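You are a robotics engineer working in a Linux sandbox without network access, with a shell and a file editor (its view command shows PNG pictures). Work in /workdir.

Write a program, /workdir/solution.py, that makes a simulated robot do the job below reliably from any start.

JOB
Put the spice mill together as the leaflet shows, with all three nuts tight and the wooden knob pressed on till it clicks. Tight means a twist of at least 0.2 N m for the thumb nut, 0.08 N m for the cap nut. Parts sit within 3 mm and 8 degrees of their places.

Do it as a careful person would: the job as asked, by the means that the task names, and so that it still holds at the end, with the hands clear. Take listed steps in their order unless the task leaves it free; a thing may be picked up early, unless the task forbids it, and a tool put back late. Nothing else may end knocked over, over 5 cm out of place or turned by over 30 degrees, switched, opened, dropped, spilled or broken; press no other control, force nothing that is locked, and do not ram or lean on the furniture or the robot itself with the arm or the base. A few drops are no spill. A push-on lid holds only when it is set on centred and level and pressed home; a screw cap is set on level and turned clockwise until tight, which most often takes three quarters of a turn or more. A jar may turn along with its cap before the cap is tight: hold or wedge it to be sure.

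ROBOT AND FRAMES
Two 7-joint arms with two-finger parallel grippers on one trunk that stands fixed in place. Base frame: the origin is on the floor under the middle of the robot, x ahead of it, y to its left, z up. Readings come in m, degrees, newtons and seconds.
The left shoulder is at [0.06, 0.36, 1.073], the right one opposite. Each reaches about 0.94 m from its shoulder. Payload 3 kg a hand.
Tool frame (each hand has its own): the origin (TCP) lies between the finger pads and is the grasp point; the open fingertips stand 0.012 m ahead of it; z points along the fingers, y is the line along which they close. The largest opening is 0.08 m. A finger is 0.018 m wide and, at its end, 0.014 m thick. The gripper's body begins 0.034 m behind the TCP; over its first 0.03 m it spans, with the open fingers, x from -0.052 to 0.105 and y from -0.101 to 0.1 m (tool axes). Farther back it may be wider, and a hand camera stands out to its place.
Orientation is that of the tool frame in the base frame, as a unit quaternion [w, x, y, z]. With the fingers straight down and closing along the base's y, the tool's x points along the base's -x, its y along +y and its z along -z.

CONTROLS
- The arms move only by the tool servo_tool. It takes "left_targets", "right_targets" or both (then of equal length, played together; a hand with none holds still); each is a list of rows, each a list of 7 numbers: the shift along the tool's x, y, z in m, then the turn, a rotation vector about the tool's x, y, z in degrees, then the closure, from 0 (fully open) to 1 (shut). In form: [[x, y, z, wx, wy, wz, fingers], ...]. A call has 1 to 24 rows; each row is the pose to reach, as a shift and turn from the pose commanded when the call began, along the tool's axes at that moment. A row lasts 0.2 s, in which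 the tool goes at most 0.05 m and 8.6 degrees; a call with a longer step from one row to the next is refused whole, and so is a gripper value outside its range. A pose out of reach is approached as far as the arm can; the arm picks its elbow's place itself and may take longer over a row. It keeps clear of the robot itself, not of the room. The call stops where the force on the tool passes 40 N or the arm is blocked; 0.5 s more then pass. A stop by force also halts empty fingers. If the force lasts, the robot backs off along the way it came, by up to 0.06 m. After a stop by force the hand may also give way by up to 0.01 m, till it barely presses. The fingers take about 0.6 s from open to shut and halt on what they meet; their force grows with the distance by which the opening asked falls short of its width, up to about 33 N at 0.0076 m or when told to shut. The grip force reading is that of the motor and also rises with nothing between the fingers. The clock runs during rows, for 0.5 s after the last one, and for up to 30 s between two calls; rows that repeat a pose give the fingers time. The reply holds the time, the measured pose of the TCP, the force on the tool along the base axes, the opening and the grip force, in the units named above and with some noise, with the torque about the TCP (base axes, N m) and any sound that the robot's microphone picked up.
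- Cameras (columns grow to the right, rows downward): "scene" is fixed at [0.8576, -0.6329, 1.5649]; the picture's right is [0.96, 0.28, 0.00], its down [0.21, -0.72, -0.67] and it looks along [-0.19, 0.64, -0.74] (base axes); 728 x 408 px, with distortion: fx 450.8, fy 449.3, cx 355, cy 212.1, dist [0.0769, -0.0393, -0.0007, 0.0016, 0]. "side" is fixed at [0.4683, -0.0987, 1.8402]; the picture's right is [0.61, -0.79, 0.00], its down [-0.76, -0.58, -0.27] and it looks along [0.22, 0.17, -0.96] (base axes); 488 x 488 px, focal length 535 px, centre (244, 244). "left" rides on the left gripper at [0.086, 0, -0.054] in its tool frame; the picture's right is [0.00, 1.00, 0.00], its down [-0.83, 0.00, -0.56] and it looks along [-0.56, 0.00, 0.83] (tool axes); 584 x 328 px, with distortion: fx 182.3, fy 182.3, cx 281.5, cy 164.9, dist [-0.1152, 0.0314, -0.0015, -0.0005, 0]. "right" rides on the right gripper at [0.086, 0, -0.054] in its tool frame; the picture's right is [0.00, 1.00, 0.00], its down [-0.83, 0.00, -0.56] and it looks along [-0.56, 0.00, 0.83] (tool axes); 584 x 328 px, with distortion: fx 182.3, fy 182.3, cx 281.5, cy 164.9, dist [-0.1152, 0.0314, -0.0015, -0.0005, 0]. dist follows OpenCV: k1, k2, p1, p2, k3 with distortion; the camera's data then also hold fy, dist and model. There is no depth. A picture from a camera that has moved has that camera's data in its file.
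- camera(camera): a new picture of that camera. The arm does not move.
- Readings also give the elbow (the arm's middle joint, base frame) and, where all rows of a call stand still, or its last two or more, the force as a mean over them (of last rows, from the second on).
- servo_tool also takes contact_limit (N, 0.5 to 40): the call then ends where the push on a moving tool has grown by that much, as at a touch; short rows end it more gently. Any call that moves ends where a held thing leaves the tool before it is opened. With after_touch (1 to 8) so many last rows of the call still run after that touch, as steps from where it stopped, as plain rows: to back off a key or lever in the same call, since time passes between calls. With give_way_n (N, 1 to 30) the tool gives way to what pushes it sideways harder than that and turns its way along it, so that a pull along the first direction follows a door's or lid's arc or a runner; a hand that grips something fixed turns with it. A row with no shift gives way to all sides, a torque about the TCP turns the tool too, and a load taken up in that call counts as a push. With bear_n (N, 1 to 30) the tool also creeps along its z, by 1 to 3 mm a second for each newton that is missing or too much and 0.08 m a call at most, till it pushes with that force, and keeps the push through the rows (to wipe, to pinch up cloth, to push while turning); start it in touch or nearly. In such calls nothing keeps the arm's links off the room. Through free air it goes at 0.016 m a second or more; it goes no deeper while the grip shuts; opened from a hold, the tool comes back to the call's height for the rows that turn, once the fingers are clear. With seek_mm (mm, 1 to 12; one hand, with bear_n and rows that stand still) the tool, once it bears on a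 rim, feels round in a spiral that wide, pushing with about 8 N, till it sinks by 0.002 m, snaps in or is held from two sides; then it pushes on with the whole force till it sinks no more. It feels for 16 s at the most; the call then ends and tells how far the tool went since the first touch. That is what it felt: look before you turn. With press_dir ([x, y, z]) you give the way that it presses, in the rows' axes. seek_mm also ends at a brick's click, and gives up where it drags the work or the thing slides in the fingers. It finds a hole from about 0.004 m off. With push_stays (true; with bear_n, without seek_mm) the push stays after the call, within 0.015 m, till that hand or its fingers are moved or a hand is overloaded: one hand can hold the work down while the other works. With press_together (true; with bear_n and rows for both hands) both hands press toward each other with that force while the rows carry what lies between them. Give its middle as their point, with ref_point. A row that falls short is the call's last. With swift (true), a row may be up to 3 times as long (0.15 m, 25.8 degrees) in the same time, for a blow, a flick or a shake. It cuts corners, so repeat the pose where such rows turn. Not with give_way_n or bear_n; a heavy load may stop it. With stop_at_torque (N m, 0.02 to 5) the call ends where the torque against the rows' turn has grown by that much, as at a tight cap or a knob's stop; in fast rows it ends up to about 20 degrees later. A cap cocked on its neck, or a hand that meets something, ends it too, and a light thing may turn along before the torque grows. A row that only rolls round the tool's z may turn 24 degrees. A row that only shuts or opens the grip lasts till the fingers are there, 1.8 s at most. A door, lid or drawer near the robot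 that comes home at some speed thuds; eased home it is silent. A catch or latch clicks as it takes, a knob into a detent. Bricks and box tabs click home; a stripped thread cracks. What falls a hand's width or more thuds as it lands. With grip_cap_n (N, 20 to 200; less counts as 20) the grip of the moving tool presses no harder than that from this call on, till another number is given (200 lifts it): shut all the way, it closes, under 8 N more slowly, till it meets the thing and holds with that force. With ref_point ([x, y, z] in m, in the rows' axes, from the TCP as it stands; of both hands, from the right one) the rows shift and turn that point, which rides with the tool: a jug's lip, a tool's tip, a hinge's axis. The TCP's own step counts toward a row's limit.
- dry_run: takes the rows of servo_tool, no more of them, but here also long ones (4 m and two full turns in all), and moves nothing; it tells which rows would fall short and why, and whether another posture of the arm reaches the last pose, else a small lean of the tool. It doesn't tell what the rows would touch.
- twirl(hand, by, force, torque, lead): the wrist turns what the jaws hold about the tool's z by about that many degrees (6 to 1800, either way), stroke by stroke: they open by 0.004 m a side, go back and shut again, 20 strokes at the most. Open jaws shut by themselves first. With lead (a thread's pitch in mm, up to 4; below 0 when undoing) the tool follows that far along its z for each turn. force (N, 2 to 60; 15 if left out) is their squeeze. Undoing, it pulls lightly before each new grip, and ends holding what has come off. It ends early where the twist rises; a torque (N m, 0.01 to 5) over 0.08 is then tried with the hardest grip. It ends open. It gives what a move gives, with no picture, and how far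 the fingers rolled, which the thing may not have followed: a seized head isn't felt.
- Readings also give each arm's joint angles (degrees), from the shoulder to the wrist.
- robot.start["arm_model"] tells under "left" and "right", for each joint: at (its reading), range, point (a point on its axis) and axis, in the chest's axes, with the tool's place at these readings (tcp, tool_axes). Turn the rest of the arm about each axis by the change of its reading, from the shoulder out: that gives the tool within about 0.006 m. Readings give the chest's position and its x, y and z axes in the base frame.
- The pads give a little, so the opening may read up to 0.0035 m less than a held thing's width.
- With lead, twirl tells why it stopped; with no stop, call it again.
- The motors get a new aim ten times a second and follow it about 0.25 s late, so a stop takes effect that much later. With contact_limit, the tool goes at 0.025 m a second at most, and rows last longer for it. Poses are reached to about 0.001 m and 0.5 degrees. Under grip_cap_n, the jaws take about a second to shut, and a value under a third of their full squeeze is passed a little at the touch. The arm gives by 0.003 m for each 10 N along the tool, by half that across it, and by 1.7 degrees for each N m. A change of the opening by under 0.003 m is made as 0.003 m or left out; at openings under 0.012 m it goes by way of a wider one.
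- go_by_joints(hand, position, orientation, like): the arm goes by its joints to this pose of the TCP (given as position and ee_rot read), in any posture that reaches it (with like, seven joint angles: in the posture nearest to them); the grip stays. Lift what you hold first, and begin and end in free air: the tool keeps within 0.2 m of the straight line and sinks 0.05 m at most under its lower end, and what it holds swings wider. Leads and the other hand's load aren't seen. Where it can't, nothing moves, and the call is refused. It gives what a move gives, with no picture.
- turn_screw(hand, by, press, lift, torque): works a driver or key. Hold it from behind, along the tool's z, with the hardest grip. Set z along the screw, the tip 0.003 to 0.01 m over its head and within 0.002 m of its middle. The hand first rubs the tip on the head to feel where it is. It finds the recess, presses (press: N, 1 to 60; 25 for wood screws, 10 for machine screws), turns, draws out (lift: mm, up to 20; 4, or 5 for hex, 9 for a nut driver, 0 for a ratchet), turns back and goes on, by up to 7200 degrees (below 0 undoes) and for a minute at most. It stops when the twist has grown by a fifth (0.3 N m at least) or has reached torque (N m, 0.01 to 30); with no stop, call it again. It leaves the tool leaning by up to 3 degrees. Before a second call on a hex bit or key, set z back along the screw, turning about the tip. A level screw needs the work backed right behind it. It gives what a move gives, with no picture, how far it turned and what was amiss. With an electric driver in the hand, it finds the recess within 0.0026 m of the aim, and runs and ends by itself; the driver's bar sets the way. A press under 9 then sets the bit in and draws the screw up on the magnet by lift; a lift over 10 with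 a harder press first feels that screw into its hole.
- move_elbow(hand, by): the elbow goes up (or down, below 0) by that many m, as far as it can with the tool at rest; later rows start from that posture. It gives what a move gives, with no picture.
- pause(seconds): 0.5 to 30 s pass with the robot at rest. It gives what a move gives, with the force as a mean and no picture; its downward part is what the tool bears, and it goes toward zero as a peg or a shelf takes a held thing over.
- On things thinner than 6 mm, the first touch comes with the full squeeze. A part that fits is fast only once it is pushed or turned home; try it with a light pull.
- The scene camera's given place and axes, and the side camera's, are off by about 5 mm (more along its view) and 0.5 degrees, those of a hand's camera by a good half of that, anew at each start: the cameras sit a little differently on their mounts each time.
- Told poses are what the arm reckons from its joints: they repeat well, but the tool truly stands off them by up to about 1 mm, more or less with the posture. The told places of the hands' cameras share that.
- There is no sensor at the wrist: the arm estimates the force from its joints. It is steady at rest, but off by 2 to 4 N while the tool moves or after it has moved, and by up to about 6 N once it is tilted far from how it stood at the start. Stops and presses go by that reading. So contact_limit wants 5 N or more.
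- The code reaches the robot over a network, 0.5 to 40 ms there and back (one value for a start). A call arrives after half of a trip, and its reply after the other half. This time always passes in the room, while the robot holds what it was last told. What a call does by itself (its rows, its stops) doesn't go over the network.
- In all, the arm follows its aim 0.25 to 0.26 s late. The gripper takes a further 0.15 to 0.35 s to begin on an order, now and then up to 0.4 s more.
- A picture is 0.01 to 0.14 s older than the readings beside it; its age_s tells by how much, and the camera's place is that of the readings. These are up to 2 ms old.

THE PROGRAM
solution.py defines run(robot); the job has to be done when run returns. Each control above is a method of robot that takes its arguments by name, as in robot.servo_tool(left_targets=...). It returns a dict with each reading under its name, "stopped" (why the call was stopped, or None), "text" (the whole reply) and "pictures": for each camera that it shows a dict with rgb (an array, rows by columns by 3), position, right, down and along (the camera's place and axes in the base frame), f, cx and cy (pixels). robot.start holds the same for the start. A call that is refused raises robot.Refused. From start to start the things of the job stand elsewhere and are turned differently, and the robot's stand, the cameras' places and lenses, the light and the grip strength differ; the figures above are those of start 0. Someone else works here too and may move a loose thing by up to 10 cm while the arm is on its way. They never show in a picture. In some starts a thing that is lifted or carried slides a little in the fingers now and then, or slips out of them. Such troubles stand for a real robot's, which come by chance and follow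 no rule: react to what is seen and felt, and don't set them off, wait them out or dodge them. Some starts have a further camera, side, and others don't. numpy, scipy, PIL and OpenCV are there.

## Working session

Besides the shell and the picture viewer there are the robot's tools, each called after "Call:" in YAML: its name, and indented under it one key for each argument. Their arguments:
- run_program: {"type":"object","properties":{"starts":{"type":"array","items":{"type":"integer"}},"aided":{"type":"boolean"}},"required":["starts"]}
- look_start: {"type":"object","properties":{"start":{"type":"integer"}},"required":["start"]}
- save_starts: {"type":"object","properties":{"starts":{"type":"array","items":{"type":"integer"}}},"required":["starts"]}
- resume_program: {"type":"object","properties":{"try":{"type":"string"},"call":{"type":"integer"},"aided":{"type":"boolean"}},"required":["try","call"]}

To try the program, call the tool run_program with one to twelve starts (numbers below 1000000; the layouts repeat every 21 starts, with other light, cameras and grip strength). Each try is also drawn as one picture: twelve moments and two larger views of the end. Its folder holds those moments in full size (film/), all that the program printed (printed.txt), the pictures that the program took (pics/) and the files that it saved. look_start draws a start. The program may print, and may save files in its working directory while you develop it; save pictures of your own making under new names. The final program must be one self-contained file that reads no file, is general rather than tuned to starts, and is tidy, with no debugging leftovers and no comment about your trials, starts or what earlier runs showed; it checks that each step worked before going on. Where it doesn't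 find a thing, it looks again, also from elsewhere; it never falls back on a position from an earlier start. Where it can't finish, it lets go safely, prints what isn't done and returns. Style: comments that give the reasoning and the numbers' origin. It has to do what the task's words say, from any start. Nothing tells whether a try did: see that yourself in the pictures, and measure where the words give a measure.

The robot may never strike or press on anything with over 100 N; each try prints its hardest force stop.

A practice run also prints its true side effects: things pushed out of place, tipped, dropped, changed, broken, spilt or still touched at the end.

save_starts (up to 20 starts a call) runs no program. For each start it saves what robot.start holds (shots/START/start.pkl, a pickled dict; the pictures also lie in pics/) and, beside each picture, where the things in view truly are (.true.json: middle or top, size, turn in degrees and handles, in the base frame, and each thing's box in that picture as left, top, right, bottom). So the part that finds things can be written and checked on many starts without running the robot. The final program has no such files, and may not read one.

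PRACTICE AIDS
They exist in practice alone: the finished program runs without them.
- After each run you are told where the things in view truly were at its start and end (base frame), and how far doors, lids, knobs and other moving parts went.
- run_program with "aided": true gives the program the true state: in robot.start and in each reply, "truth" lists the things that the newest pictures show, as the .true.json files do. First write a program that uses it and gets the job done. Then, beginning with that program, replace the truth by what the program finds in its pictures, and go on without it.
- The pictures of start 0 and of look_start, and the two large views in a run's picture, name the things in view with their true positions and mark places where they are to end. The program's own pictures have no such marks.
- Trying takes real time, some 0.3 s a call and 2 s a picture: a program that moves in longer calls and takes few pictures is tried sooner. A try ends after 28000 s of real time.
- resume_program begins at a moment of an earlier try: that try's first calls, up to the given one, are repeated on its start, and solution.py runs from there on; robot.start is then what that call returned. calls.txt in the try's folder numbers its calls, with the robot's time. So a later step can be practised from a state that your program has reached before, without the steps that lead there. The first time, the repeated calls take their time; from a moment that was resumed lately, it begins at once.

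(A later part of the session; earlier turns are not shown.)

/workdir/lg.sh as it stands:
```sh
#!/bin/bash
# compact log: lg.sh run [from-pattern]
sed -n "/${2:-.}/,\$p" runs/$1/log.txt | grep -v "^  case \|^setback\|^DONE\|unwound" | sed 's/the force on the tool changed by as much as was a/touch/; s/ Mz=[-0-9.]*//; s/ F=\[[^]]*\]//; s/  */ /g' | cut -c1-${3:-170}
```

Call:
run_program:
  starts: [156,157,158,159,160,161,162,163,164,165,166,167]
  aided: true

```text
start 156: the program ran to its end; ended at 1473 s after 675 calls; force stops 0; side effects: none; picture: runs/041_start156/film.png
truly, at the start (base frame, m): mill case middle [0.755, 0.069, 0.82], turned -78.0 degrees; spice drawer middle [0.715, 0.216, 0.761], turned -81.0 degrees; mill shaft middle [0.827, 0.252, 0.813], turned -81.0 degrees; cone burr middle [0.758, 0.294, 0.752], turned -63.0 degrees; ring burr middle [0.599, 0.306, 0.75], turned -68.0 degrees; brass hopper middle [0.873, 0.372, 0.761], turned -53.0 degrees; iron bridge middle [0.826, -0.152, 0.745], turned -89.0 degrees; bronze bush middle [0.641, -0.026, 0.75], turned -105.0 degrees; spacer ring middle [0.756, -0.172, 0.746], turned -95.0 degrees; crank arm middle [0.676, -0.133, 0.753], turned -114.0 degrees; thumb nut middle [0.768, -0.232, 0.748], turned -91.0 degrees; thumb nut middle [0.803, -0.341, 0.748], turned -78.0 degrees; cap nut middle [0.878, -0.292, 0.751], turned -114.0 degrees; wooden knob middle [0.578, -0.151, 0.757], turned -100.0 degrees
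truly, at the end (base frame, m): mill case middle [0.755, 0.069, 0.82], turned -78.0 degrees; spice drawer middle [0.732, 0.066, 0.775], turned -78.0 degrees; mill shaft middle [0.755, 0.07, 0.866], turned -79.0 degrees; cone burr middle [0.755, 0.07, 0.836], turned -81.0 degrees; ring burr middle [0.755, 0.07, 0.834], turned -79.0 degrees; brass hopper middle [0.755, 0.069, 0.858], turned -71.0 degrees; iron bridge middle [0.755, 0.069, 0.885], turned -78.0 degrees; bronze bush middle [0.755, 0.069, 0.89], turned -94.0 degrees; spacer ring middle [0.755, 0.069, 0.906], turned -72.0 degrees; crank arm middle [0.763, 0.028, 0.924], turned -79.0 degrees; thumb nut middle [0.765, 0.02, 0.897], turned -112.0 degrees; thumb nut middle [0.745, 0.118, 0.897], turned -62.0 degrees; cap nut middle [0.755, 0.069, 0.933], turned -46.0 degrees; wooden knob middle [0.771, -0.015, 0.937], turned -88.0 degrees; star knob middle [0.67, 0.695, 0.751], turned -90.0 degrees; shaft holder middle [0.827, 0.252, 0.753], turned -81.0 degrees
the spice mill is put together | mishaps 0

start 157: the program ran to its end; ended at 1573 s after 747 calls; force stops 0; side effects: none; picture: runs/041_start157/film.png
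truly, at the start (base frame, m): mill case middle [0.785, 0.053, 0.82], turned -77.0 degrees; spice drawer middle [0.68, 0.251, 0.761], turned -87.0 degrees; mill shaft middle [0.83, 0.245, 0.813], turned -105.0 degrees; cone burr middle [0.753, 0.379, 0.752], turned -83.0 degrees; ring burr middle [0.621, 0.374, 0.75], turned -68.0 degrees; brass hopper middle [0.856, 0.352, 0.761], turned -80.0 degrees; iron bridge middle [0.832, -0.15, 0.745], turned -91.0 degrees; bronze bush middle [0.703, -0.092, 0.75], turned -118.0 degrees; spacer ring middle [0.751, -0.121, 0.746], turned -106.0 degrees; crank arm middle [0.6, -0.024, 0.753], turned -91.0 degrees; thumb nut middle [0.775, -0.237, 0.748], turned -105.0 degrees; thumb nut middle [0.649, -0.297, 0.748], turned -107.0 degrees; cap nut middle [0.72, -0.285, 0.751], turned -81.0 degrees; wooden knob middle [0.721, -0.178, 0.757], turned -96.0 degrees; shaft holder middle [0.83, 0.245, 0.753], turned -105.0 degrees
truly, at the end (base frame, m): mill case middle [0.763, 0.06, 0.82], turned -78.0 degrees; spice drawer middle [0.74, 0.055, 0.775], turned -78.0 degrees; mill shaft middle [0.763, 0.06, 0.866], turned -79.0 degrees; cone burr middle [0.763, 0.06, 0.836], turned -77.0 degrees; ring burr middle [0.763, 0.06, 0.834], turned -139.0 degrees; brass hopper middle [0.764, 0.059, 0.858], turned -96.0 degrees; iron bridge middle [0.762, 0.059, 0.885], turned -78.0 degrees; bronze bush middle [0.763, 0.06, 0.89], turned -91.0 degrees; spacer ring middle [0.763, 0.06, 0.906], turned -91.0 degrees; crank arm middle [0.771, 0.019, 0.924], turned -79.0 degrees; thumb nut middle [0.773, 0.011, 0.897], turned -110.0 degrees; thumb nut middle [0.753, 0.109, 0.897], turned -89.0 degrees; cap nut middle [0.763, 0.06, 0.933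], turned 9.0 degrees; wooden knob middle [0.779, -0.024, 0.937], turned -89.0 degrees; star knob middle [0.67, 0.695, 0.751], turned -90.0 degrees; shaft holder middle [0.83, 0.245, 0.753], turned -105.0 degrees
the spice mill is put together | mishaps 0

start 158: the program ran to its end; ended at 1425 s after 678 calls; force stops 0; side effects: none; picture: runs/041_start158/film.png
truly, at the start (base frame, m): mill case middle [0.795, 0.034, 0.82], turned -101.0 degrees; spice drawer middle [0.677, 0.175, 0.761], turned -91.0 degrees; mill shaft middle [0.856, 0.184, 0.813], turned -81.0 degrees; cone burr middle [0.648, 0.342, 0.752], turned -113.0 degrees; ring burr middle [0.771, 0.251, 0.75], turned -78.0 degrees; brass hopper middle [0.899, 0.317, 0.761], turned -88.0 degrees; iron bridge middle [0.837, -0.158, 0.745], turned -109.0 degrees; bronze bush middle [0.711, -0.089, 0.75], turned -93.0 degrees; spacer ring middle [0.666, -0.156, 0.746], turned -117.0 degrees; crank arm middle [0.628, -0.062, 0.753], turned -111.0 degrees; thumb nut middle [0.764, -0.213, 0.748], turned -101.0 degrees; thumb nut middle [0.845, -0.332, 0.748], turned -89.0 degrees; cap nut middle [0.763, -0.284, 0.751], turned -60.0 degrees; wooden knob middle [0.677, -0.229, 0.757], turned -95.0 degrees; shaft holder middle [0.856, 0.184, 0.753], turned -81.0 degrees
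truly, at the end (base frame, m): mill case middle [0.77, 0.042, 0.82], turned -103.0 degrees; spice drawer middle [0.747, 0.046, 0.775], turned -103.0 degrees; mill shaft middle [0.771, 0.042, 0.866], turned -105.0 degrees; cone burr middle [0.77, 0.042, 0.836], turned 139.0 degrees; ring burr middle [0.77, 0.042, 0.834], turned -103.0 degrees; brass hopper middle [0.771, 0.042, 0.858], turned -111.0 degrees; iron bridge middle [0.771, 0.043, 0.885], turned -102.0 degrees; bronze bush middle [0.771, 0.042, 0.89], turned -116.0 degrees; spacer ring middle [0.771, 0.042, 0.906], turned -110.0 degrees; crank arm middle [0.761, 0.001, 0.924], turned -104.0 degrees; thumb nut middle [0.759, -0.007, 0.897], turned -104.0 degrees; thumb nut middle [0.781, 0.091, 0.897], turned -98.0 degrees; cap nut middle [0.772, 0.042, 0.933], turned -30.0 degrees; wooden knob middle [0.751, -0.041, 0.937], turned -89.0 degrees; star knob middle [0.67, 0.695, 0.751], turned -90.0 degrees
the spice mill is put together | mishaps 0

start 159: the program ran to its end; ended at 1105 s after 949 calls; force stops 0; side effects: none; picture: runs/041_start159/film.png
truly, at the start (base frame, m): mill case middle [0.758, 0.096, 0.82], turned -81.0 degrees; spice drawer middle [0.68, 0.249, 0.761], turned -93.0 degrees; mill shaft middle [0.807, 0.235, 0.813], turned -112.0 degrees; cone burr middle [0.754, 0.332, 0.752], turned -117.0 degrees; ring burr middle [0.688, 0.324, 0.75], turned -88.0 degrees; brass hopper middle [0.837, 0.358, 0.761], turned -87.0 degrees; iron bridge middle [0.829, -0.134, 0.745], turned -96.0 degrees; bronze bush middle [0.874, -0.036, 0.75], turned -125.0 degrees; spacer ring middle [0.707, -0.038, 0.746], turned -114.0 degrees; crank arm middle [0.613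, -0.043, 0.753], turned -80.0 degrees; thumb nut middle [0.716, -0.226, 0.748], turned -71.0 degrees; thumb nut middle [0.798, -0.294, 0.748], turned -125.0 degrees; cap nut middle [0.782, -0.239, 0.751], turned -59.0 degrees; wooden knob middle [0.627, -0.163, 0.757], turned -73.0 degrees
truly, at the end (base frame, m): mill case middle [0.758, 0.096, 0.82], turned -81.0 degrees; spice drawer middle [0.735, 0.092, 0.775], turned -81.0 degrees; mill shaft middle [0.758, 0.096, 0.866], turned -118.0 degrees; cone burr middle [0.758, 0.096, 0.836], turned -118.0 degrees; ring burr middle [0.757, 0.096, 0.834], turned -141.0 degrees; brass hopper middle [0.757, 0.096, 0.858], turned -108.0 degrees; iron bridge middle [0.757, 0.095, 0.885], turned -81.0 degrees; bronze bush middle [0.909, -0.003, 0.75], turned -35.0 degrees; spacer ring middle [0.707, -0.038, 0.746], turned -114.0 degrees; crank arm middle [0.613, -0.043, 0.753], turned -80.0 degrees; thumb nut middle [0.716, -0.226, 0.748], turned -71.0 degrees; thumb nut middle [0.798, -0.294, 0.748], turned -125.0 degrees; cap nut middle [0.782, -0.239, 0.751], turned -59.0 degrees; wooden knob middle [0.627, -0.163, 0.757], turned -73.0 degrees; star knob middle [0.67, 0.695, 0.751], turned -90.0 degrees; shaft holder middle [0.807, 0.235, 0.753], turned -112.0 degrees
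not done: mount the bush; mount the thumb nut; mount the second thumb nut; tighten the second thumb nut; tighten the thumb nut; mount the spacer; mount the crank; mount the cap nut; tighten the cap nut; set the knob on; press the knob home; turn the crank along the bridge | mishaps 10

start 160: the program ran to its end; ended at 1639 s after 802 calls; force stops 0; side effects: none; picture: runs/041_start160/film.png
truly, at the start (base frame, m): mill case middle [0.792, 0.06, 0.82], turned -117.0 degrees; spice drawer middle [0.623, 0.253, 0.761], turned -78.0 degrees; mill shaft middle [0.834, 0.25, 0.813], turned -109.0 degrees; cone burr middle [0.815, 0.323, 0.752], turned -103.0 degrees; ring burr middle [0.669, 0.393, 0.75], turned -118.0 degrees; brass hopper middle [0.777, 0.404, 0.761], turned -88.0 degrees; iron bridge middle [0.855, -0.119, 0.745], turned -75.0 degrees; bronze bush middle [0.749, -0.092, 0.75], turned -60.0 degrees; spacer ring middle [0.795, -0.157, 0.746], turned -93.0 degrees; crank arm middle [0.631, 0.009, 0.753], turned -100.0 degrees; thumb nut middle [0.762, -0.226, 0.748], turned -96.0 degrees; thumb nut middle [0.687, -0.315, 0.748], turned -75.0 degrees; cap nut middle [0.83, -0.295, 0.751], turned -127.0 degrees; wooden knob middle [0.675, -0.23, 0.757], turned -111.0 degrees; shaft holder middle [0.834, 0.25, 0.753], turned -109.0 degrees
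truly, at the end (base frame, m): mill case middle [0.792, 0.06, 0.82], turned -117.0 degrees; spice drawer middle [0.771, 0.07, 0.775], turned -117.0 degrees; mill shaft middle [0.793, 0.06, 0.866], turned -177.0 degrees; cone burr middle [0.792, 0.06, 0.836], turned -62.0 degrees; ring burr middle [0.792, 0.06, 0.834], turned 4.0 degrees; brass hopper middle [0.792, 0.06, 0.858], turned -138.0 degrees; iron bridge middle [0.793, 0.06, 0.885], turned 63.0 degrees; bronze bush middle [0.793, 0.059, 0.89], turned -106.0 degrees; spacer ring middle [0.793, 0.059, 0.906], turned -78.0 degrees; crank arm middle [0.774, 0.023, 0.924], turned -118.0 degrees; thumb nut middle [0.769, 0.015, 0.897], turned -89.0 degrees; thumb nut middle [0.814, 0.104, 0.897], turned -41.0 degrees; cap nut middle [0.793, 0.06, 0.933], turned -122.0 degrees; wooden knob middle [0.754, -0.016, 0.937], turned -99.0 degrees; star knob middle [0.67, 0.695, 0.751], turned -90.0 degrees; shaft holder middle [0.834, 0.25, 0.753], turned -109.0 degrees
the spice mill is put together | mishaps 1

start 161: the program ran to its end; ended at 1493 s after 661 calls; force stops 0; side effects: none; picture: runs/041_start161/film.png
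truly, at the start (base frame, m): mill case middle [0.737, 0.049, 0.82], turned -94.0 degrees; spice drawer middle [0.649, 0.275, 0.761], turned -75.0 degrees; mill shaft middle [0.784, 0.215, 0.813], turned -117.0 degrees; cone burr middle [0.771, 0.29, 0.752], turned -62.0 degrees; ring burr middle [0.699, 0.356, 0.75], turned -88.0 degrees; brass hopper middle [0.901, 0.356, 0.761], turned -54.0 degrees; iron bridge middle [0.844, -0.168, 0.745], turned -91.0 degrees; bronze bush middle [0.649, -0.062, 0.75], turned -101.0 degrees; spacer ring middle [0.781, -0.177, 0.746], turned -73.0 degrees; crank arm middle [0.671, -0.155, 0.753], turned -86.0 degrees; thumb nut middle [0.798, -0.233, 0.748], turned -93.0 degrees; thumb nut middle [0.811, -0.324, 0.748], turned -107.0 degrees; cap nut middle [0.932, -0.226, 0.751], turned -60.0 degrees; wooden knob middle [0.741, -0.301, 0.757], turned -78.0 degrees
truly, at the end (base frame, m): mill case middle [0.737, 0.049, 0.82], turned -94.0 degrees; spice drawer middle [0.713, 0.051, 0.775], turned -94.0 degrees; mill shaft middle [0.737, 0.049, 0.866], turned -155.0 degrees; cone burr middle [0.737, 0.049, 0.836], turned 26.0 degrees; ring burr middle [0.737, 0.049, 0.834], turned -154.0 degrees; brass hopper middle [0.737, 0.049, 0.858], turned -76.0 degrees; iron bridge middle [0.737, 0.05, 0.885], turned -94.0 degrees; bronze bush middle [0.738, 0.049, 0.89], turned -106.0 degrees; spacer ring middle [0.738, 0.049, 0.906], turned -64.0 degrees; crank arm middle [0.734, 0.008, 0.924], turned -95.0 degrees; thumb nut middle [0.733, -0.001, 0.897], turned -92.0 degrees; thumb nut middle [0.74, 0.099, 0.897], turned -96.0 degrees; cap nut middle [0.738, 0.049, 0.933], turned -80.0 degrees; wooden knob middle [0.73,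 -0.036, 0.937], turned -61.0 degrees; star knob middle [0.67, 0.695, 0.751], turned -90.0 degrees; shaft holder middle [0.784, 0.214, 0.753], turned -117.0 degrees
the spice mill is put together | mishaps 0

start 162: the program ran to its end; ended at 1234 s after 927 calls; force stops 0; side effects: none; picture: runs/041_start162/film.png
truly, at the start (base frame, m): mill case middle [0.779, 0.08, 0.82], turned -55.0 degrees; spice drawer middle [0.62, 0.243, 0.761], turned -86.0 degrees; mill shaft middle [0.841, 0.246, 0.813], turned -104.0 degrees; cone burr middle [0.751, 0.344, 0.752], turned -90.0 degrees; ring burr middle [0.682, 0.351, 0.75], turned -86.0 degrees; brass hopper middle [0.924, 0.368, 0.761], turned -78.0 degrees; iron bridge middle [0.817, -0.114, 0.745], turned -96.0 degrees; bronze bush middle [0.763, -0.107, 0.75], turned -67.0 degrees; spacer ring middle [0.682, -0.069, 0.746], turned -56.0 degrees; crank arm middle [0.585, -0.013, 0.753], turned -86.0 degrees; thumb nut middle [0.751, -0.245, 0.748], turned -104.0 degrees; thumb nut middle [0.751, -0.331, 0.748], turned -93.0 degrees; cap nut middle [0.802, -0.219, 0.751], turned -55.0 degrees; wooden knob middle [0.601, -0.118, 0.757], turned -97.0 degrees
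truly, at the end (base frame, m): mill case middle [0.755, 0.09, 0.82], turned -56.0 degrees; spice drawer middle [0.736, 0.077, 0.775], turned -56.0 degrees; mill shaft middle [0.755, 0.09, 0.866], turned -121.0 degrees; cone burr middle [0.755, 0.09, 0.836], turned -128.0 degrees; brass hopper middle [0.755, 0.091, 0.858], turned -86.0 degrees; iron bridge middle [0.756, 0.091, 0.897], turned -55.0 degrees; bronze bush middle [0.763, -0.107, 0.75], turned -67.0 degrees; spacer ring middle [0.682, -0.069, 0.746], turned -56.0 degrees; crank arm middle [0.585, -0.013, 0.753], turned -86.0 degrees; thumb nut middle [0.751, -0.245, 0.748], turned -104.0 degrees; thumb nut middle [0.751, -0.331, 0.748], turned -93.0 degrees; cap nut middle [0.802, -0.219, 0.751], turned -55.0 degrees; wooden knob middle [0.601, -0.118, 0.757], turned -97.0 degrees; star knob middle [0.67, 0.695, 0.751], turned -90.0 degrees; shaft holder middle [0.841, 0.246, 0.753], turned -104.0 degrees
not done: mount the bridge; mount the bush; mount the thumb nut; mount the second thumb nut; tighten the second thumb nut; tighten the thumb nut; mount the spacer; mount the crank; mount the cap nut; tighten the cap nut; set the knob on; press the knob home; turn the crank along the bridge | mishaps 9

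start 163: the program ran to its end; ended at 1683 s after 806 calls; force stops 0; side effects: none; picture: runs/041_start163/film.png
truly, at the start (base frame, m): mill case middle [0.79, 0.061, 0.82], turned -60.0 degrees; spice drawer middle [0.703, 0.255, 0.761], turned -120.0 degrees; mill shaft middle [0.849, 0.224, 0.813], turned -89.0 degrees; cone burr middle [0.759, 0.364, 0.752], turned -101.0 degrees; ring burr middle [0.682, 0.372, 0.75], turned -124.0 degrees; brass hopper middle [0.86, 0.39, 0.761], turned -82.0 degrees; iron bridge middle [0.848, -0.149, 0.745], turned -83.0 degrees; bronze bush middle [0.679, -0.092, 0.75], turned -62.0 degrees; spacer ring middle [0.714, -0.151, 0.746], turned -99.0 degrees; crank arm middle [0.602, -0.118, 0.753], turned -76.0 degrees; thumb nut middle [0.713, -0.269, 0.748], turned -113.0 degrees; thumb nut middle [0.781, -0.218, 0.748], turned -71.0 degrees; cap nut middle [0.896, -0.272, 0.751], turned -60.0 degrees; wooden knob middle [0.659, -0.159, 0.757], turned -102.0 degrees
truly, at the end (base frame, m): mill case middle [0.755, 0.074, 0.82], turned -61.0 degrees; spice drawer middle [0.734, 0.063, 0.775], turned -61.0 degrees; mill shaft middle [0.755, 0.075, 0.866], turned -62.0 degrees; cone burr middle [0.755, 0.075, 0.836], turned -128.0 degrees; ring burr middle [0.754, 0.074, 0.834], turned 179.0 degrees; brass hopper middle [0.754, 0.074, 0.858], turned -126.0 degrees; iron bridge middle [0.755, 0.075, 0.885], turned -61.0 degrees; bronze bush middle [0.755, 0.074, 0.89], turned -45.0 degrees; spacer ring middle [0.755, 0.075, 0.906], turned -87.0 degrees; crank arm middle [0.775, 0.038, 0.924], turned -62.0 degrees; thumb nut middle [0.779, 0.03, 0.897], turned -47.0 degrees; thumb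 nut middle [0.73, 0.118, 0.897], turned -117.0 degrees; cap nut middle [0.755, 0.075, 0.933], turned 28.0 degrees; wooden knob middle [0.795, 0.0, 0.937], turned -111.0 degrees; star knob middle [0.67, 0.695, 0.751], turned -90.0 degrees
the spice mill is put together | mishaps 1

start 164: the program ran to its end; ended at 1465 s after 682 calls; force stops 0; side effects: none; picture: runs/041_start164/film.png
truly, at the start (base frame, m): mill case middle [0.792, 0.078, 0.82], turned -104.0 degrees; spice drawer middle [0.641, 0.258, 0.761], turned -80.0 degrees; mill shaft middle [0.829, 0.225, 0.813], turned -86.0 degrees; cone burr middle [0.787, 0.316, 0.752], turned -101.0 degrees; ring burr middle [0.753, 0.401, 0.75], turned -71.0 degrees; brass hopper middle [0.895, 0.376, 0.761], turned -109.0 degrees; iron bridge middle [0.84, -0.125, 0.745], turned -92.0 degrees; bronze bush middle [0.747, -0.098, 0.75], turned -76.0 degrees; spacer ring middle [0.725, -0.169, 0.746], turned -82.0 degrees; crank arm middle [0.623, -0.084, 0.753], turned -61.0 degrees; thumb nut middle [0.807, -0.237, 0.748], turned -79.0 degrees; thumb nut middle [0.748, -0.224, 0.748], turned -68.0 degrees; cap nut middle [0.753, -0.302, 0.751], turned -110.0 degrees; wooden knob middle [0.596, -0.185, 0.757], turned -55.0 degrees; shaft holder middle [0.829, 0.225, 0.753], turned -86.0 degrees
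truly, at the end (base frame, m): mill case middle [0.791, 0.078, 0.82], turned -105.0 degrees; spice drawer middle [0.769, 0.085, 0.775], turned -105.0 degrees; mill shaft middle [0.792, 0.079, 0.866], turned -104.0 degrees; cone burr middle [0.792, 0.078, 0.836], turned -104.0 degrees; ring burr middle [0.791, 0.078, 0.834], turned -165.0 degrees; brass hopper middle [0.792, 0.077, 0.858], turned -132.0 degrees; iron bridge middle [0.792, 0.078, 0.885], turned -105.0 degrees; bronze bush middle [0.792, 0.079, 0.89], turned -58.0 degrees; spacer ring middle [0.792, 0.079, 0.906], turned -28.0 degrees; crank arm middle [0.782, 0.039, 0.924], turned -104.0 degrees; thumb nut middle [0.804, 0.126, 0.897], turned -35.0 degrees; thumb nut middle [0.779, 0.029, 0.897], turned -62.0 degrees; cap nut middle [0.792, 0.08, 0.933], turned -42.0 degrees; wooden knob middle [0.772, -0.003, 0.938], turned -37.0 degrees; star knob middle [0.67, 0.695, 0.751], turned -90.0 degrees
the spice mill is put together | mishaps 0

start 165: the program ran to its end; ended at 1766 s after 967 calls; force stops 0; side effects: none; picture: runs/041_start165/film.png
truly, at the start (base frame, m): mill case middle [0.796, 0.084, 0.82], turned -96.0 degrees; spice drawer middle [0.642, 0.16, 0.761], turned -117.0 degrees; mill shaft middle [0.815, 0.225, 0.813], turned -124.0 degrees; cone burr middle [0.799, 0.363, 0.752], turned -84.0 degrees; ring burr middle [0.723, 0.395, 0.75], turned -65.0 degrees; brass hopper middle [0.929, 0.363, 0.761], turned -74.0 degrees; iron bridge middle [0.851, -0.103, 0.745], turned -91.0 degrees; bronze bush middle [0.654, 0.055, 0.75], turned -124.0 degrees; spacer ring middle [0.769, -0.085, 0.746], turned -54.0 degrees; crank arm middle [0.601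, -0.086, 0.753], turned -85.0 degrees; thumb nut middle [0.716, -0.273, 0.748], turned -69.0 degrees; thumb nut middle [0.7, -0.329, 0.748], turned -86.0 degrees; cap nut middle [0.778, -0.215, 0.751], turned -91.0 degrees; wooden knob middle [0.612, -0.209, 0.757], turned -127.0 degrees
truly, at the end (base frame, m): mill case middle [0.787, 0.085, 0.82], turned -98.0 degrees; spice drawer middle [0.764, 0.088, 0.775], turned -98.0 degrees; mill shaft middle [0.787, 0.086, 0.866], turned -97.0 degrees; cone burr middle [0.787, 0.085, 0.836], turned -99.0 degrees; ring burr middle [0.787, 0.085, 0.834], turned -158.0 degrees; brass hopper middle [0.788, 0.085, 0.858], turned -102.0 degrees; iron bridge middle [0.788, 0.086, 0.885], turned -98.0 degrees; bronze bush middle [0.787, 0.086, 0.89], turned -113.0 degrees; spacer ring middle [0.788, 0.086, 0.906], turned -33.0 degrees; crank arm middle [0.783, 0.045, 0.924], turned -96.0 degrees; thumb nut middle [0.78, 0.035, 0.897], turned -61.0 degrees; thumb nut middle [0.794, 0.135, 0.897], turned -62.0 degrees; cap nut middle [0.788, 0.086, 0.933], turned -57.0 degrees; wooden knob middle [0.779, 0.001, 0.937], turned -106.0 degrees; star knob middle [0.67, 0.695, 0.751], turned -90.0 degrees; shaft holder middle [0.815, 0.225, 0.753], turned -124.0 degrees
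the spice mill is put together | mishaps 3

start 166: the program ran to its end; ended at 992 s after 886 calls; force stops 0; side effects: none; picture: runs/041_start166/film.png
truly, at the start (base frame, m): mill case middle [0.793, 0.077, 0.82], turned -60.0 degrees; spice drawer middle [0.705, 0.232, 0.761], turned -89.0 degrees; mill shaft middle [0.83, 0.222, 0.813], turned -88.0 degrees; cone burr middle [0.793, 0.285, 0.752], turned -82.0 degrees; ring burr middle [0.691, 0.317, 0.75], turned -123.0 degrees; brass hopper middle [0.939, 0.329, 0.761], turned -64.0 degrees; iron bridge middle [0.83, -0.116, 0.745], turned -97.0 degrees; bronze bush middle [0.732, -0.053, 0.75], turned -96.0 degrees; spacer ring middle [0.762, -0.181, 0.746], turned -89.0 degrees; crank arm middle [0.643, -0.096, 0.753], turned -84.0 degrees; thumb nut middle [0.713, -0.108, 0.748], turned -84.0 degrees; thumb nut middle [0.765, -0.266, 0.748], turned -62.0 degrees; cap nut middle [0.78, -0.317, 0.751], turned -113.0 degrees; wooden knob middle [0.591, -0.236, 0.757], turned -66.0 degrees; shaft holder middle [0.83, 0.222, 0.753], turned -88.0 degrees
truly, at the end (base frame, m): mill case middle [0.757, 0.087, 0.82], turned -61.0 degrees; spice drawer middle [0.736, 0.076, 0.775], turned -61.0 degrees; mill shaft middle [0.757, 0.087, 0.866], turned -101.0 degrees; cone burr middle [0.757, 0.088, 0.836], turned 19.0 degrees; ring burr middle [0.757, 0.087, 0.834], turned -121.0 degrees; brass hopper middle [0.863, 0.231, 0.776], turned 3.0 degrees; iron bridge middle [0.83, -0.116, 0.745], turned -97.0 degrees; bronze bush middle [0.732, -0.053, 0.75], turned -96.0 degrees; spacer ring middle [0.762, -0.181, 0.746], turned -89.0 degrees; crank arm middle [0.643,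 -0.096, 0.753], turned -84.0 degrees; thumb nut middle [0.713, -0.108, 0.748], turned -84.0 degrees; thumb nut middle [0.765, -0.266, 0.748], turned -62.0 degrees; cap nut middle [0.78, -0.317, 0.751], turned -113.0 degrees; wooden knob middle [0.591, -0.236, 0.757], turned -66.0 degrees; star knob middle [0.67, 0.695, 0.751], turned -90.0 degrees
not done: mount the hopper; mount the bridge; mount the bush; mount the thumb nut; mount the second thumb nut; tighten the second thumb nut; tighten the thumb nut; mount the spacer; mount the crank; mount the cap nut; tighten the cap nut; set the knob on; press the knob home; turn the crank along th | mishaps 9

start 167: the program ran to its end; ended at 1579 s after 773 calls; force stops 0; side effects: none; picture: runs/041_start167/film.png
truly, at the start (base frame, m): mill case middle [0.774, 0.083, 0.82], turned -100.0 degrees; spice drawer middle [0.637, 0.235, 0.761], turned -104.0 degrees; mill shaft middle [0.776, 0.254, 0.813], turned -82.0 degrees; cone burr middle [0.85, 0.28, 0.752], turned -76.0 degrees; ring burr middle [0.637, 0.381, 0.75], turned -102.0 degrees; brass hopper middle [0.938, 0.359, 0.761], turned -109.0 degrees; iron bridge middle [0.831, -0.149, 0.745], turned -70.0 degrees; bronze bush middle [0.695, -0.104, 0.75], turned -118.0 degrees; spacer ring middle [0.74, -0.167, 0.746], turned -52.0 degrees; crank arm middle [0.631, -0.001, 0.753], turned -122.0 degrees; thumb nut middle [0.71, -0.229, 0.748], turned -86.0 degrees; thumb nut middle [0.766, -0.282, 0.748], turned -99.0 degrees; cap nut middle [0.906, -0.214, 0.751], turned -59.0 degrees; wooden knob middle [0.631, -0.136, 0.757], turned -79.0 degrees; shaft holder middle [0.776, 0.254, 0.753], turned -82.0 degrees
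truly, at the end (base frame, m): mill case middle [0.774, 0.084, 0.82], turned -101.0 degrees; spice drawer middle [0.751, 0.087, 0.775], turned -101.0 degrees; cone burr middle [0.775, 0.084, 0.836], turned -103.0 degrees; ring burr middle [0.774, 0.083, 0.834], turned -161.0 degrees; brass hopper middle [0.775, 0.083, 0.858], turned -128.0 degrees; iron bridge middle [0.775, 0.084, 0.885], turned -100.0 degrees; spacer ring middle [0.775, 0.083, 0.906], turned -12.0 degrees; crank arm middle [0.768, 0.042, 0.924], turned -101.0 degrees; thumb nut middle [0.765, 0.034, 0.897], turned -93.0 degrees; thumb nut middle [0.784, 0.133, 0.897], turned -50.0 degrees; cap nut middle [0.776, 0.084, 0.933], turned -102.0 degrees; wooden knob middle [0.759, 0.0, 0.937], turned -71.0 degrees; shaft holder middle [0.776, 0.254, 0.753], turned -82.0 degrees; star knob middle [0.67, 0.695, 0.751], turned -90.0 degrees
the spice mill is put together | mishaps 1
```

```bash
cd /workdir; ./lg.sh 041_start159 "plan bush" 200 | grep -v "  found " | head -70
```

```text
plan bush at [875.3 -36.1 740. ] yaw 0.0 lean 0.0: right cost 9.8 tilt 45->45 wind 40->-1 goal [759.9 96. 880. ] yaw -41.2 lean 0.0 t=651
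 #160 confirm bush moved [-1.3 0.2] 0.0 lean 0 q 0.90
 #161 confirm bush moved [-0.1 -0.4] 0.0 lean 0 q 0.93
 #162 confirm bush moved [0.1 0.2] 0.0 lean 0 q 0.92
 grasped t=666 p=[873.6 -36. 766.4] w=22.6 g=34.0 23.4
MISHAP Mishap('the right arm was held up on its way, or lost its load') ['t=669 p=[873.7 -36.2 885.9] w=0.0 g=26.7 the held thing left the tool; the commanded pose ']
 truth bush [912. -4. 740.] tilt 173 | in case [122.9 136.5 0. ] 59
#165 survey t=707 cpu=106 {'bush': (909, -3, 740, 180)}
 found case 0.71 [757.4 96.4 740. ] yaw -81.4 lean 0.0[err 0.7 -0d tilt 0]
 found holder 0.89 [806.6 235.5 740. ] yaw 67.7 lean 0.0[err 0.6 -0d tilt 0]
 found crank 0.73 [606.9 -0.9 740. ] yaw -80.6 lean 0.0[err 1.4 -1d tilt 0]
 found spacer 0.86 [707.8 -37.3 740. ] yaw 0.0 lean 0.0[err 1.1 0d tilt 0]
 found thumb nut 0.71 [ 799. -294.7 740. ] yaw 0.0 lean 0.0[err 1.2 0d tilt 0]
 found second thumb nut 0.66 [ 717.3 -226.2 740. ] yaw 0.0 lean 0.0[err 1.3 0d tilt 0]
 found knob 0.80 [ 628.1 -163. 740. ] yaw 0.0 lean 0.0[err 1.1 0d tilt 0]
 found cap nut 0.79 [ 782.1 -239. 740. ] yaw 0.0 lean 0.0[err 0.1 0d tilt 0]
 #174 examined bush 0.70 [908.9 -2.6 760. ] yaw 180.0 lean 180.0[err [-0.1 0.4 0. ] tilt 180]
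 found bush 0.47 [908.9 -2.6 760. ] yaw 180.0 lean 180.0[err 0.4 0d tilt 180]
plan bush at [908.9 -2.6 760. ] yaw 180.0 lean 180.0: None
plan bush at [908.9 -2.6 760. ] yaw 180.0 lean 180.0: None
MISHAP Mishap('no hand can get at the bush') ['t=724 p=[845.8 -37.1 889.6] w=79.6 g=0.1 ']
#179 survey t=768 cpu=117 {'bush': (909, -3, 740, 180)}
 found case 0.73 [757.1 96.7 740. ] yaw -81.2 lean 0.0[err 1.2 -0d tilt 0]
 found holder 0.87 [806.3 235.5 740. ] yaw 67.7 lean 0.0[err 0.9 -0d tilt 0]
 found crank 0.70 [606.7 -0.8 740. ] yaw -80.2 lean 0.0[err 1.3 -0d tilt 0]
 found spacer 0.88 [707.3 -36.5 740. ] yaw 0.0 lean 0.0[err 1.6 0d tilt 0]
 found bush 0.62 [910.8 -3.3 760. ] yaw 180.0 lean 180.0[err 1.9 0d tilt 180]
 found thumb nut 0.78 [ 798.5 -293.6 740. ] yaw 0.0 lean 0.0[err 0.6 0d tilt 0]
 found second thumb nut 0.81 [ 716.9 -225.8 740. ] yaw 0.0 lean 0.0[err 0.9 0d tilt 0]
 found knob 0.81 [ 628. -162.6 740. ] yaw 0.0 lean 0.0[err 1.1 0d tilt 0]
 found cap nut 0.90 [ 782. -238.2 740. ] yaw 0.0 lean 0.0[err 0.8 0d tilt 0]
 #189 examined bush 0.66 [909.1 -2.2 760. ] yaw 180.0 lean 180.0[err [0.1 0.8 0. ] tilt 180]
 found bush 0.50 [909.1 -2.2 760. ] yaw 180.0 lean 180.0[err 0.8 0d tilt 180]
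plan bush at [909.1 -2.2 760. ] yaw 180.0 lean 180.0: None
plan bush at [909.1 -2.2 760. ] yaw 180.0 lean 180.0: None
MISHAP Mishap('no hand can get at the bush') ['t=786 p=[854.6 -23.8 884.8] w=79.6 g=0.0 ']
#194 survey t=829 cpu=129 {'bush': (909, -3, 740, 180)}
 found case 0.69 [758. 96.4 740. ] yaw -81.2 lean 0.0[err 0.4 -0d tilt 0]
 found holder 0.88 [806.3 235.7 740. ] yaw 67.5 lean 0.0[err 0.9 -0d tilt 0]
 found crank 0.68 [606.7 -0.8 740. ] yaw -80.2 lean 0.0[err 1.3 -0d tilt 0]
 found spacer 0.86 [707.9 -37.2 740. ] yaw 0.0 lean 0.0[err 1.2 0d tilt 0]
 found bush 0.59 [909.9 -3.6 760. ] yaw 180.0 lean 180.0[err 1.0 0d tilt 180]
 found thumb nut 0.76 [ 798.8 -294. 740. ] yaw 0.0 lean 0.0[err 0.8 0d tilt 0]
 found second thumb nut 0.74 [ 717.4 -225.5 740. ] yaw 0.0 lean 0.0[err 1.5 0d tilt 0]
 found knob 0.82 [ 628.4 -162.4 740. ] yaw 0.0 lean 0.0[err 1.5 0d tilt 0]
 found cap nut 0.86 [ 782.4 -238.3 740. ] yaw 0.0 lean 0.0[err 0.8 0d tilt 0]
 #204 examined bush 0.70 [909.3 -2.2 760. ] yaw 180.0 lean 180.0[err [0.3 0.8 0. ] tilt 180]
 found bush 0.46 [909.3 -2.2 760. ] yaw 180.0 lean 180.0[err 0.9 0d tilt 180]
plan bush at [909.3 -2.2 760. ] yaw 180.0 lean 180.0: None
plan bush at [909.3 -2.2 760. ] yaw 180.0 lean 180.0: None
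MISHAP Mishap('no hand can get at the bush') ['t=845 p=[864.5 11.3 894.3] w=79.6 g=0.2 ']
#209 survey t=889 cpu=142 {'bush': (909, -3, 740, 180)}
 found case 0.75 [758.3 95.8 740. ] yaw -81.2 lean 0.0[err 0.3 -0d tilt 0]
 found holder 0.87 [806.8 236.2 740. ] yaw 67.7 lean 0.0[err 1.2 -0d tilt 0]
 found crank 0.73 [606.9 -1.1 740. ] yaw -80.4 lean 0.0[err 1.3 -0d tilt 0]
 found spacer 0.86 [708. -37.5 740. ] yaw 0.0 lean 0.0[err 1.1 0d tilt 0]
 found bush 0.63 [911.2 -3.6 760. ] yaw 180.0 lean 180.0[err 2.2 0d tilt 180]
 found thumb nut 0.80 [ 798.9 -293.6 740. ] yaw 0.0 lean 0.0[err 0.9 0d tilt 0]
 found second thumb nut 0.75 [ 717.5 -225.5 740. ] yaw 0.0 lean 0.0[err 1.6 0d tilt 0]
 found knob 0.82 [ 628.3 -162.6 740. ] yaw 0.0 lean 0.0[err 1.4 0d tilt 0]
 found cap nut 0.91 [ 782.6 -238.5 740. ] yaw 0.0 lean 0.0[err 0.8 0d tilt 0]
 #219 examined bush 0.68 [909.1 -3.4 760. ] yaw 180.0 lean 180.0[err [ 0.1 -0.4 0. ] tilt 180]
 found bush 0.50 [909.1 -3.4 760. ] yaw 180.0 lean 180.0[err 0.4 0d tilt 180]
plan bush at [909.1 -3.4 760. ] yaw 180.0 lean 180.0: None
plan bush at [909.1 -3.4 760. ] yaw 180.0 lean 180.0: None
MISHAP Mishap('no hand can get at the bush') ['t=906 p=[880.8 39.8 889.7] w=79.6 g=0.1 ']
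#224 survey t=951 cpu=154 {'bush': (909, -3, 740, 180)}
 found case 0.73 [757.4 96.6 740. ] yaw -81.2 lean 0.0[err 0.8 -0d tilt 0]
 found holder 0.88 [806.1 235.8 740. ] yaw 67.7 lean 0.0[err 1.2 -0d tilt 0]
 found crank 0.68 [ 6.066e+02 -5.000e-01 7.400e+02] yaw -80.4 lean 0.0[err 1.4 -0d tilt 0]
```

```bash
cd /workdir && ./lg.sh 041_start162 "plan bridge" 200 | grep -v "  found " | grep -v "^ *insert" | head -60; grep "insert.*bridge" runs/041_start162/log.txt | head -50 | sed 's/the force on the tool changed by as much as was a//' | cut -c1-150 | head -12
```

```text
plan bridge at [ 817.7 -113.6 740. ] yaw 84.0 lean 0.0: None
plan bridge at [ 817.7 -113.6 740. ] yaw 84.0 lean 0.0: right cost 4.7 tilt 10->10 wind -96->-76 goal [ 675. -200. 740.] yaw 104.0 lean 0.0 t=382
 #115 confirm bridge moved [-0.9 -0.9] 0.1 lean 0 q 0.99
 #116 confirm bridge moved [1. 0.6] -0.1 lean 0 q 1.00
 #117 confirm bridge moved [0.1 0.5] 0.0 lean 0 q 1.00
 grasped t=401 p=[ 815.5 -141.1 757.2] w=25.6 g=26.4 26
plan bridge at [ 675.9 -200.5 740. ] yaw 103.9 lean 0.0: left cost 8.2 tilt 10->10 wind 104->123 goal [755. 89.7 880. ] yaw 123.5 lean 0.0 t=413
 #120 confirm bridge moved [ 0.6 -0.8] 0.5 lean 0 q 0.98
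 #121 confirm bridge moved [-0.2 -0.5] 0.1 lean 0 q 0.95
 #122 confirm bridge moved [-0.2 0.1] 0.0 lean 0 q 0.96
 grasped t=431 p=[ 669.4 -174.2 756.7] w=25.7 g=26.3 26
 #124 sight bridge moved [-0.4 -1.2 0. ] -1.4 q 0.49 | slid [-2.3 2.4 -6.1] q 0.57 w=25.7
 #128 inspect bridge high 5.8 lean 0 q 0.38
MISHAP Mishap('the bridge is not down on its place') ['t=456 p=[631.9 80.6 947.5] w=31.6 g=0.0 ']
#130 survey t=495 cpu=47 {'bridge': (756, 91, 882, 9)}
 found case 0.66 [756. 90.2 740. ] yaw -56.6 lean 0.0[err 1.0 -1d tilt 0]
 found holder 0.92 [841.7 246.5 740. ] yaw 76.1 lean 0.0[err 0.8 0d tilt 0]
 found crank 0.76 [582.9 29.8 740. ] yaw -86.3 lean 0.0[err 1.2 -0d tilt 0]
 found spacer 0.89 [682.3 -68.1 740. ] yaw 0.0 lean 0.0[err 1.0 0d tilt 0]
 found bush 0.86 [ 763.7 -105.5 740. ] yaw 0.0 lean 0.0[err 1.7 0d tilt 0]
 found thumb nut 0.82 [ 751.9 -330.4 740. ] yaw 0.0 lean 0.0[err 1.1 0d tilt 0]
 found second thumb nut 0.81 [ 752. -243.8 740. ] yaw 0.0 lean 0.0[err 1.6 0d tilt 0]
 found knob 0.85 [ 601.8 -116.6 740. ] yaw 0.0 lean 0.0[err 1.6 0d tilt 0]
 found cap nut 0.91 [ 802.4 -218.2 740. ] yaw 0.0 lean 0.0[err 0.9 0d tilt 0]
 #140 examined bridge 0.21 [ 941.3 -180.9 753. ] yaw 87.1 lean 90.0[err [ 180.3 -271.7 -144. ] tilt 9]
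 unwind t=543 p=[ 447.5 -134.7 861.4] w=79.8 g=0.0 [-58.7, 37.0, 74.2, 149.6, -136.1, 25.7, -76.6]
 unwind t=553 p=[489.5 -28.5 859.4] w=79.8 g=0.0 [5.4, 22.0, 26.4, 129.0, -134.9, 10.3, -50.6]
 #145 examined bridge 0.00 None
 found bridge 0.08 None
 unwind t=562 p=[ 559.1 -147.9 859. ] w=79.8 g=0.0 [124.6, -52.5, -113.0, 134.2, -125.3, 26.2, -102.6]
 #150 inspect bridge high 3.7 lean 0 q 0.42
MISHAP Mishap('not found: bridge') ['t=572 p=[632. 105.3 948.4] w=79.8 g=0.1 ']
#152 survey t=606 cpu=82 {'bridge': (756, 91, 882, 9)}
 found case 0.61 [755.3 89.2 740. ] yaw -56.6 lean 0.0[err 0.9 -1d tilt 0]
 found holder 0.92 [841.3 246.2 740. ] yaw 76.2 lean 0.0[err 0.3 0d tilt 0]
 found crank 0.76 [582.2 30. 740. ] yaw -86.1 lean 0.0[err 1.1 -0d tilt 0]
 found spacer 0.85 [681.9 -68. 740. ] yaw 0.0 lean 0.0[err 1.0 0d tilt 0]
 found bush 0.81 [ 763.8 -105.8 740. ] yaw 0.0 lean 0.0[err 1.4 0d tilt 0]
 found thumb nut 0.82 [ 751.8 -330.2 740. ] yaw 0.0 lean 0.0[err 1.2 0d tilt 0]
 found second thumb nut 0.82 [ 751.8 -243.5 740. ] yaw 0.0 lean 0.0[err 1.7 0d tilt 0]
 found knob 0.80 [ 601.1 -116.5 740. ] yaw 0.0 lean 0.0[err 1.5 0d tilt 0]
 found cap nut 0.91 [ 802.5 -218.1 740. ] yaw 0.0 lean 0.0[err 1.1 0d tilt 0]
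 #162 examined bridge 0.26 [ 971.9 -179. 740. ] yaw 4.7 lean 0.0[err [ 215.9 -270. -152. ] tilt 9]
 #163 examined bridge 0.00 None
 found bridge 0.14 None
 #166 inspect bridge high 5.0 lean 0 q 0.40
MISHAP Mishap('not found: bridge') ['t=668 p=[632. 71.7 947.8] w=79.8 g=0.0 ']
#168 survey t=702 cpu=133 {'bridge': (756, 91, 882, 9)}
 found case 0.62 [755.9 89.7 740. ] yaw -56.4 lean 0.0[err 1.0 -0d tilt 0]
 found holder 0.94 [841.7 246.2 740. ] yaw 76.2 lean 0.0[err 0.7 0d tilt 0]
 found crank 0.77 [583. 29.6 740. ] yaw -86.3 lean 0.0[err 1.1 -0d tilt 0]
 found spacer 0.91 [682.3 -68.3 740. ] yaw 0.0 lean 0.0[err 0.7 0d tilt 0]
 found bush 0.81 [ 764. -106. 740.] yaw 0.0 lean 0.0[err 1.4 0d tilt 0]
 found thumb nut 0.85 [ 752.3 -330.8 740. ] yaw 0.0 lean 0.0[err 1.4 0d tilt 0]
 found second thumb nut 0.78 [ 752.4 -244.2 740. ] yaw 0.0 lean 0.0[err 1.7 0d tilt 0]
 found knob 0.85 [ 602.3 -116.9 740. ] yaw 0.0 lean 0.0[err 1.7 0d tilt 0]
 found cap nut 0.92 [ 802.8 -218.7 740. ] yaw 0.0 lean 0.0[err 0.8 0d tilt 0]
 unwind t=709 p=[ 610.1 -429.8 1089.7] w=79.8 g=0.0 [63.8, 1.6, -71.5, 115.0, 1.5, 64.7, -118.3]
 #180 examined bridge 0.24 [ 974.1 -193.8 740. ] yaw 161.2 lean 0.0[err [ 218.1 -284.8 -152. ] tilt 9]
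 #181 examined bridge 0.00 None
  insert t=446 p=[739.6 114.1 904.8] F=[-1.6  1.6  0.5] Mz=-0.15 w=25.6 g=26.0    bridge 8.1 [0. 0. 0.] 0
```

```bash
cd /workdir && ./lg.sh 041_start166 "plan hopper" 200 | grep -v "  found " | head -70
```

```text
plan hopper at [938.5 330.6 740. ] yaw 0.0 lean 0.0: left cost 2.2 tilt 43->43 wind -10->-11 goal [757.1 88.1 837. ] yaw -0.7 lean 0.0 t=406
 #107 confirm hopper moved [ 0. -0.2] 0.0 lean 0 q 0.97
 #108 confirm hopper moved [-0. -0.] 0.0 lean 0 q 0.94
 #109 confirm hopper moved [0.3 0.1] 0.0 lean 0 q 0.85
 grasped t=421 p=[932.3 292.9 778.9] w=4.2 g=33.2 4.0
 !! left <genexpr><play<<genexpr><move<follow<go t=425 p=[932.6 293. 991. ] w=0.0 g=25.9 the held thing left the tool; the commanded pose {'heard': 'thud'} [0.9, 52.2, 5.9, 64.7, -38.8, 26.7, -165.2]
MISHAP Mishap('the left arm was held up on its way, or lost its load') ["t=425 p=[932.6 293. 991. ] w=0.0 g=25.9 the held thing left the tool; the commanded pose {'heard': 'thud'}"]
 truth hopper [866. 225. 740.] tilt 156 | in case [-67.9 162.2 0. ] 70
 unwind t=431 p=[ 610.1 -429.5 1089.8] w=79.8 g=0.1 [55.7, 0.8, -63.2, 115.3, 0.9, 64.3, -117.9]
#114 survey t=464 cpu=61 {'hopper': (866, 225, 740, 156)}
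 found case 0.83 [756.9 88.2 740. ] yaw -60.7 lean 0.0[err 1.2 0d tilt 0]
 found holder 0.48 [827.1 221.2 740. ] yaw 91.6 lean 0.0[err 1.2 -0d tilt 0]
 found bridge 0.88 [ 830.3 -114.9 740. ] yaw 82.5 lean 0.0[err 1.1 -0d tilt 0]
 found crank 0.76 [638.8 -53.3 740. ] yaw -83.7 lean 0.0[err 0.9 0d tilt 0]
 found spacer 0.91 [ 762.6 -180. 740. ] yaw 0.0 lean 0.0[err 1.1 0d tilt 0]
 found bush 0.79 [732.5 -51. 740. ] yaw 0.0 lean 0.0[err 2.0 0d tilt 0]
 found thumb nut 0.81 [ 713.1 -107. 740. ] yaw 0.0 lean 0.0[err 1.0 0d tilt 0]
 found second thumb nut 0.84 [ 765.3 -265.3 740. ] yaw 0.0 lean 0.0[err 0.8 0d tilt 0]
 found knob 0.86 [ 591.5 -235.7 740. ] yaw 0.0 lean 0.0[err 0.6 0d tilt 0]
 found cap nut 0.93 [ 780.3 -316.2 740. ] yaw 0.0 lean 0.0[err 0.9 0d tilt 0]
 #125 examined holder 0.38 [805.6 220.4 766. ] yaw -88.7 lean 180.0[err [-21.4 0.4 0. ] tilt 0]
 found holder 0.27 None
 #127 examined hopper 0.48 [859.8 224.5 740. ] yaw 0.0 lean 0.0[err [ -6.2 -0.5 -15.1] tilt 156]
 found hopper 0.23 None
 #130 inspect hopper high 1.7 lean 0 q 0.34
MISHAP Mishap('not found: hopper, holder') ['t=506 p=[637.9 48.1 918. ] w=80.0 g=0.1 ']
 unwind t=529 p=[ 610.7 431. 1090.4] w=80.0 g=0.2 [58.1, 1.3, -65.9, 115.0, 1.4, 64.6, -118.4]
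#134 survey t=546 cpu=83 {'hopper': (866, 225, 740, 156)}
 found case 0.82 [756.6 87.9 740. ] yaw -60.7 lean 0.0[err 1.0 0d tilt 0]
 found bridge 0.88 [ 830.5 -114.8 740. ] yaw 82.6 lean 0.0[err 1.3 -0d tilt 0]
 found crank 0.76 [638.5 -53.5 740. ] yaw -83.7 lean 0.0[err 0.8 0d tilt 0]
 found spacer 0.94 [ 762.7 -180.1 740. ] yaw 0.0 lean 0.0[err 1.1 0d tilt 0]
 found bush 0.88 [732.1 -51.5 740. ] yaw 0.0 lean 0.0[err 1.5 0d tilt 0]
 found thumb nut 0.78 [ 713.8 -106.9 740. ] yaw 0.0 lean 0.0[err 1.4 0d tilt 0]
 found second thumb nut 0.77 [ 765.5 -265.6 740. ] yaw 0.0 lean 0.0[err 0.7 0d tilt 0]
 found knob 0.84 [ 591.5 -235.8 740. ] yaw 0.0 lean 0.0[err 0.5 0d tilt 0]
 found cap nut 0.92 [ 780.3 -316.5 740. ] yaw 0.0 lean 0.0[err 0.6 0d tilt 0]
 #144 examined hopper 0.46 [860.3 223.9 740. ] yaw 0.0 lean 0.0[err [ -5.7 -1.1 -15.1] tilt 156]
 found hopper 0.24 None
 #147 inspect hopper high 3.9 lean 0 q 0.30
 unwind t=574 p=[633. 80.3 917.6] w=80.0 g=0.1 [83.5, 39.2, -60.2, 129.4, -24.7, -8.4, -109.9]
 #150 examined holder 0.37 [822.1 221.1 770. ] yaw -178.6 lean 90.0[err [-17.9 0.8 17. ] tilt 0]
 found holder 0.26 None
MISHAP Mishap('not found: hopper, holder') ['t=586 p=[804.5 179.9 934.4] w=80.0 g=0.1 ']
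#153 survey t=625 cpu=103 {'hopper': (866, 225, 740, 156)}
 found case 0.83 [756.8 88.2 740. ] yaw -60.6 lean 0.0[err 1.2 0d tilt 0]
 found bridge 0.88 [ 830.3 -114.7 740. ] yaw 82.6 lean 0.0[err 1.3 -0d tilt 0]
 found crank 0.78 [638.3 -53.2 740. ] yaw -83.7 lean 0.0[err 1.1 0d tilt 0]
 found spacer 0.93 [ 762.5 -179.7 740. ] yaw 0.0 lean 0.0[err 1.4 0d tilt 0]
 found bush 0.81 [732.4 -51.5 740. ] yaw 0.0 lean 0.0[err 1.6 0d tilt 0]
 found thumb nut 0.83 [ 713.4 -106.8 740. ] yaw 0.0 lean 0.0[err 1.3 0d tilt 0]
 found second thumb nut 0.82 [ 765.2 -265.1 740. ] yaw 0.0 lean 0.0[err 1.0 0d tilt 0]
 found knob 0.84 [ 591.5 -235.4 740. ] yaw 0.0 lean 0.0[err 0.8 0d tilt 0]
 found cap nut 0.93 [ 780.2 -316. 740. ] yaw 0.0 lean 0.0[err 1.0 0d tilt 0]
 #163 examined hopper 0.42 [860.2 224.5 740. ] yaw 0.0 lean 0.0[err [ -5.8 -0.5 -15.1] tilt 156]
 found hopper 0.23 None
 #166 inspect hopper high 2.5 lean 0 q 0.35
 #167 examined holder 0.40 [823.4 220.7 770. ] yaw -178.5 lean 90.0[err [-16.6 0.4 17. ] tilt 0]
 found holder 0.28 None
MISHAP Mishap('the hopper was not found') ['t=664 p=[816.9 214.2 884.8] w=80.0 g=0.1 ']
#170 survey t=703 cpu=122 {'hopper': (866, 225, 740, 156)}
 found case 0.83 [756.8 88.1 740. ] yaw -60.7 lean 0.0[err 1.2 0d tilt 0]
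 found bridge 0.88 [ 830.6 -115.1 740. ] yaw 82.5 lean 0.0[err 1.1 -1d tilt 0]
 found crank 0.76 [638.7 -53.7 740. ] yaw -83.6 lean 0.0[err 0.6 0d tilt 0]
 found spacer 0.91 [ 762.8 -180.2 740. ] yaw 0.0 lean 0.0[err 1.1 0d tilt 0]
 found bush 0.78 [732.5 -51.7 740. ] yaw 0.0 lean 0.0[err 1.4 0d tilt 0]
 found thumb nut 0.83 [ 713.4 -107.3 740. ] yaw 0.0 lean 0.0[err 0.8 0d tilt 0]
 found second thumb nut 0.83 [ 765.6 -265.4 740. ] yaw 0.0 lean 0.0[err 0.8 0d tilt 0]
 found knob 0.84 [ 591.6 -235.9 740. ] yaw 0.0 lean 0.0[err 0.7 0d tilt 0]
 found cap nut 0.93 [ 780.6 -316.3 740. ] yaw 0.0 lean 0.0[err 0.9 0d tilt 0]
```

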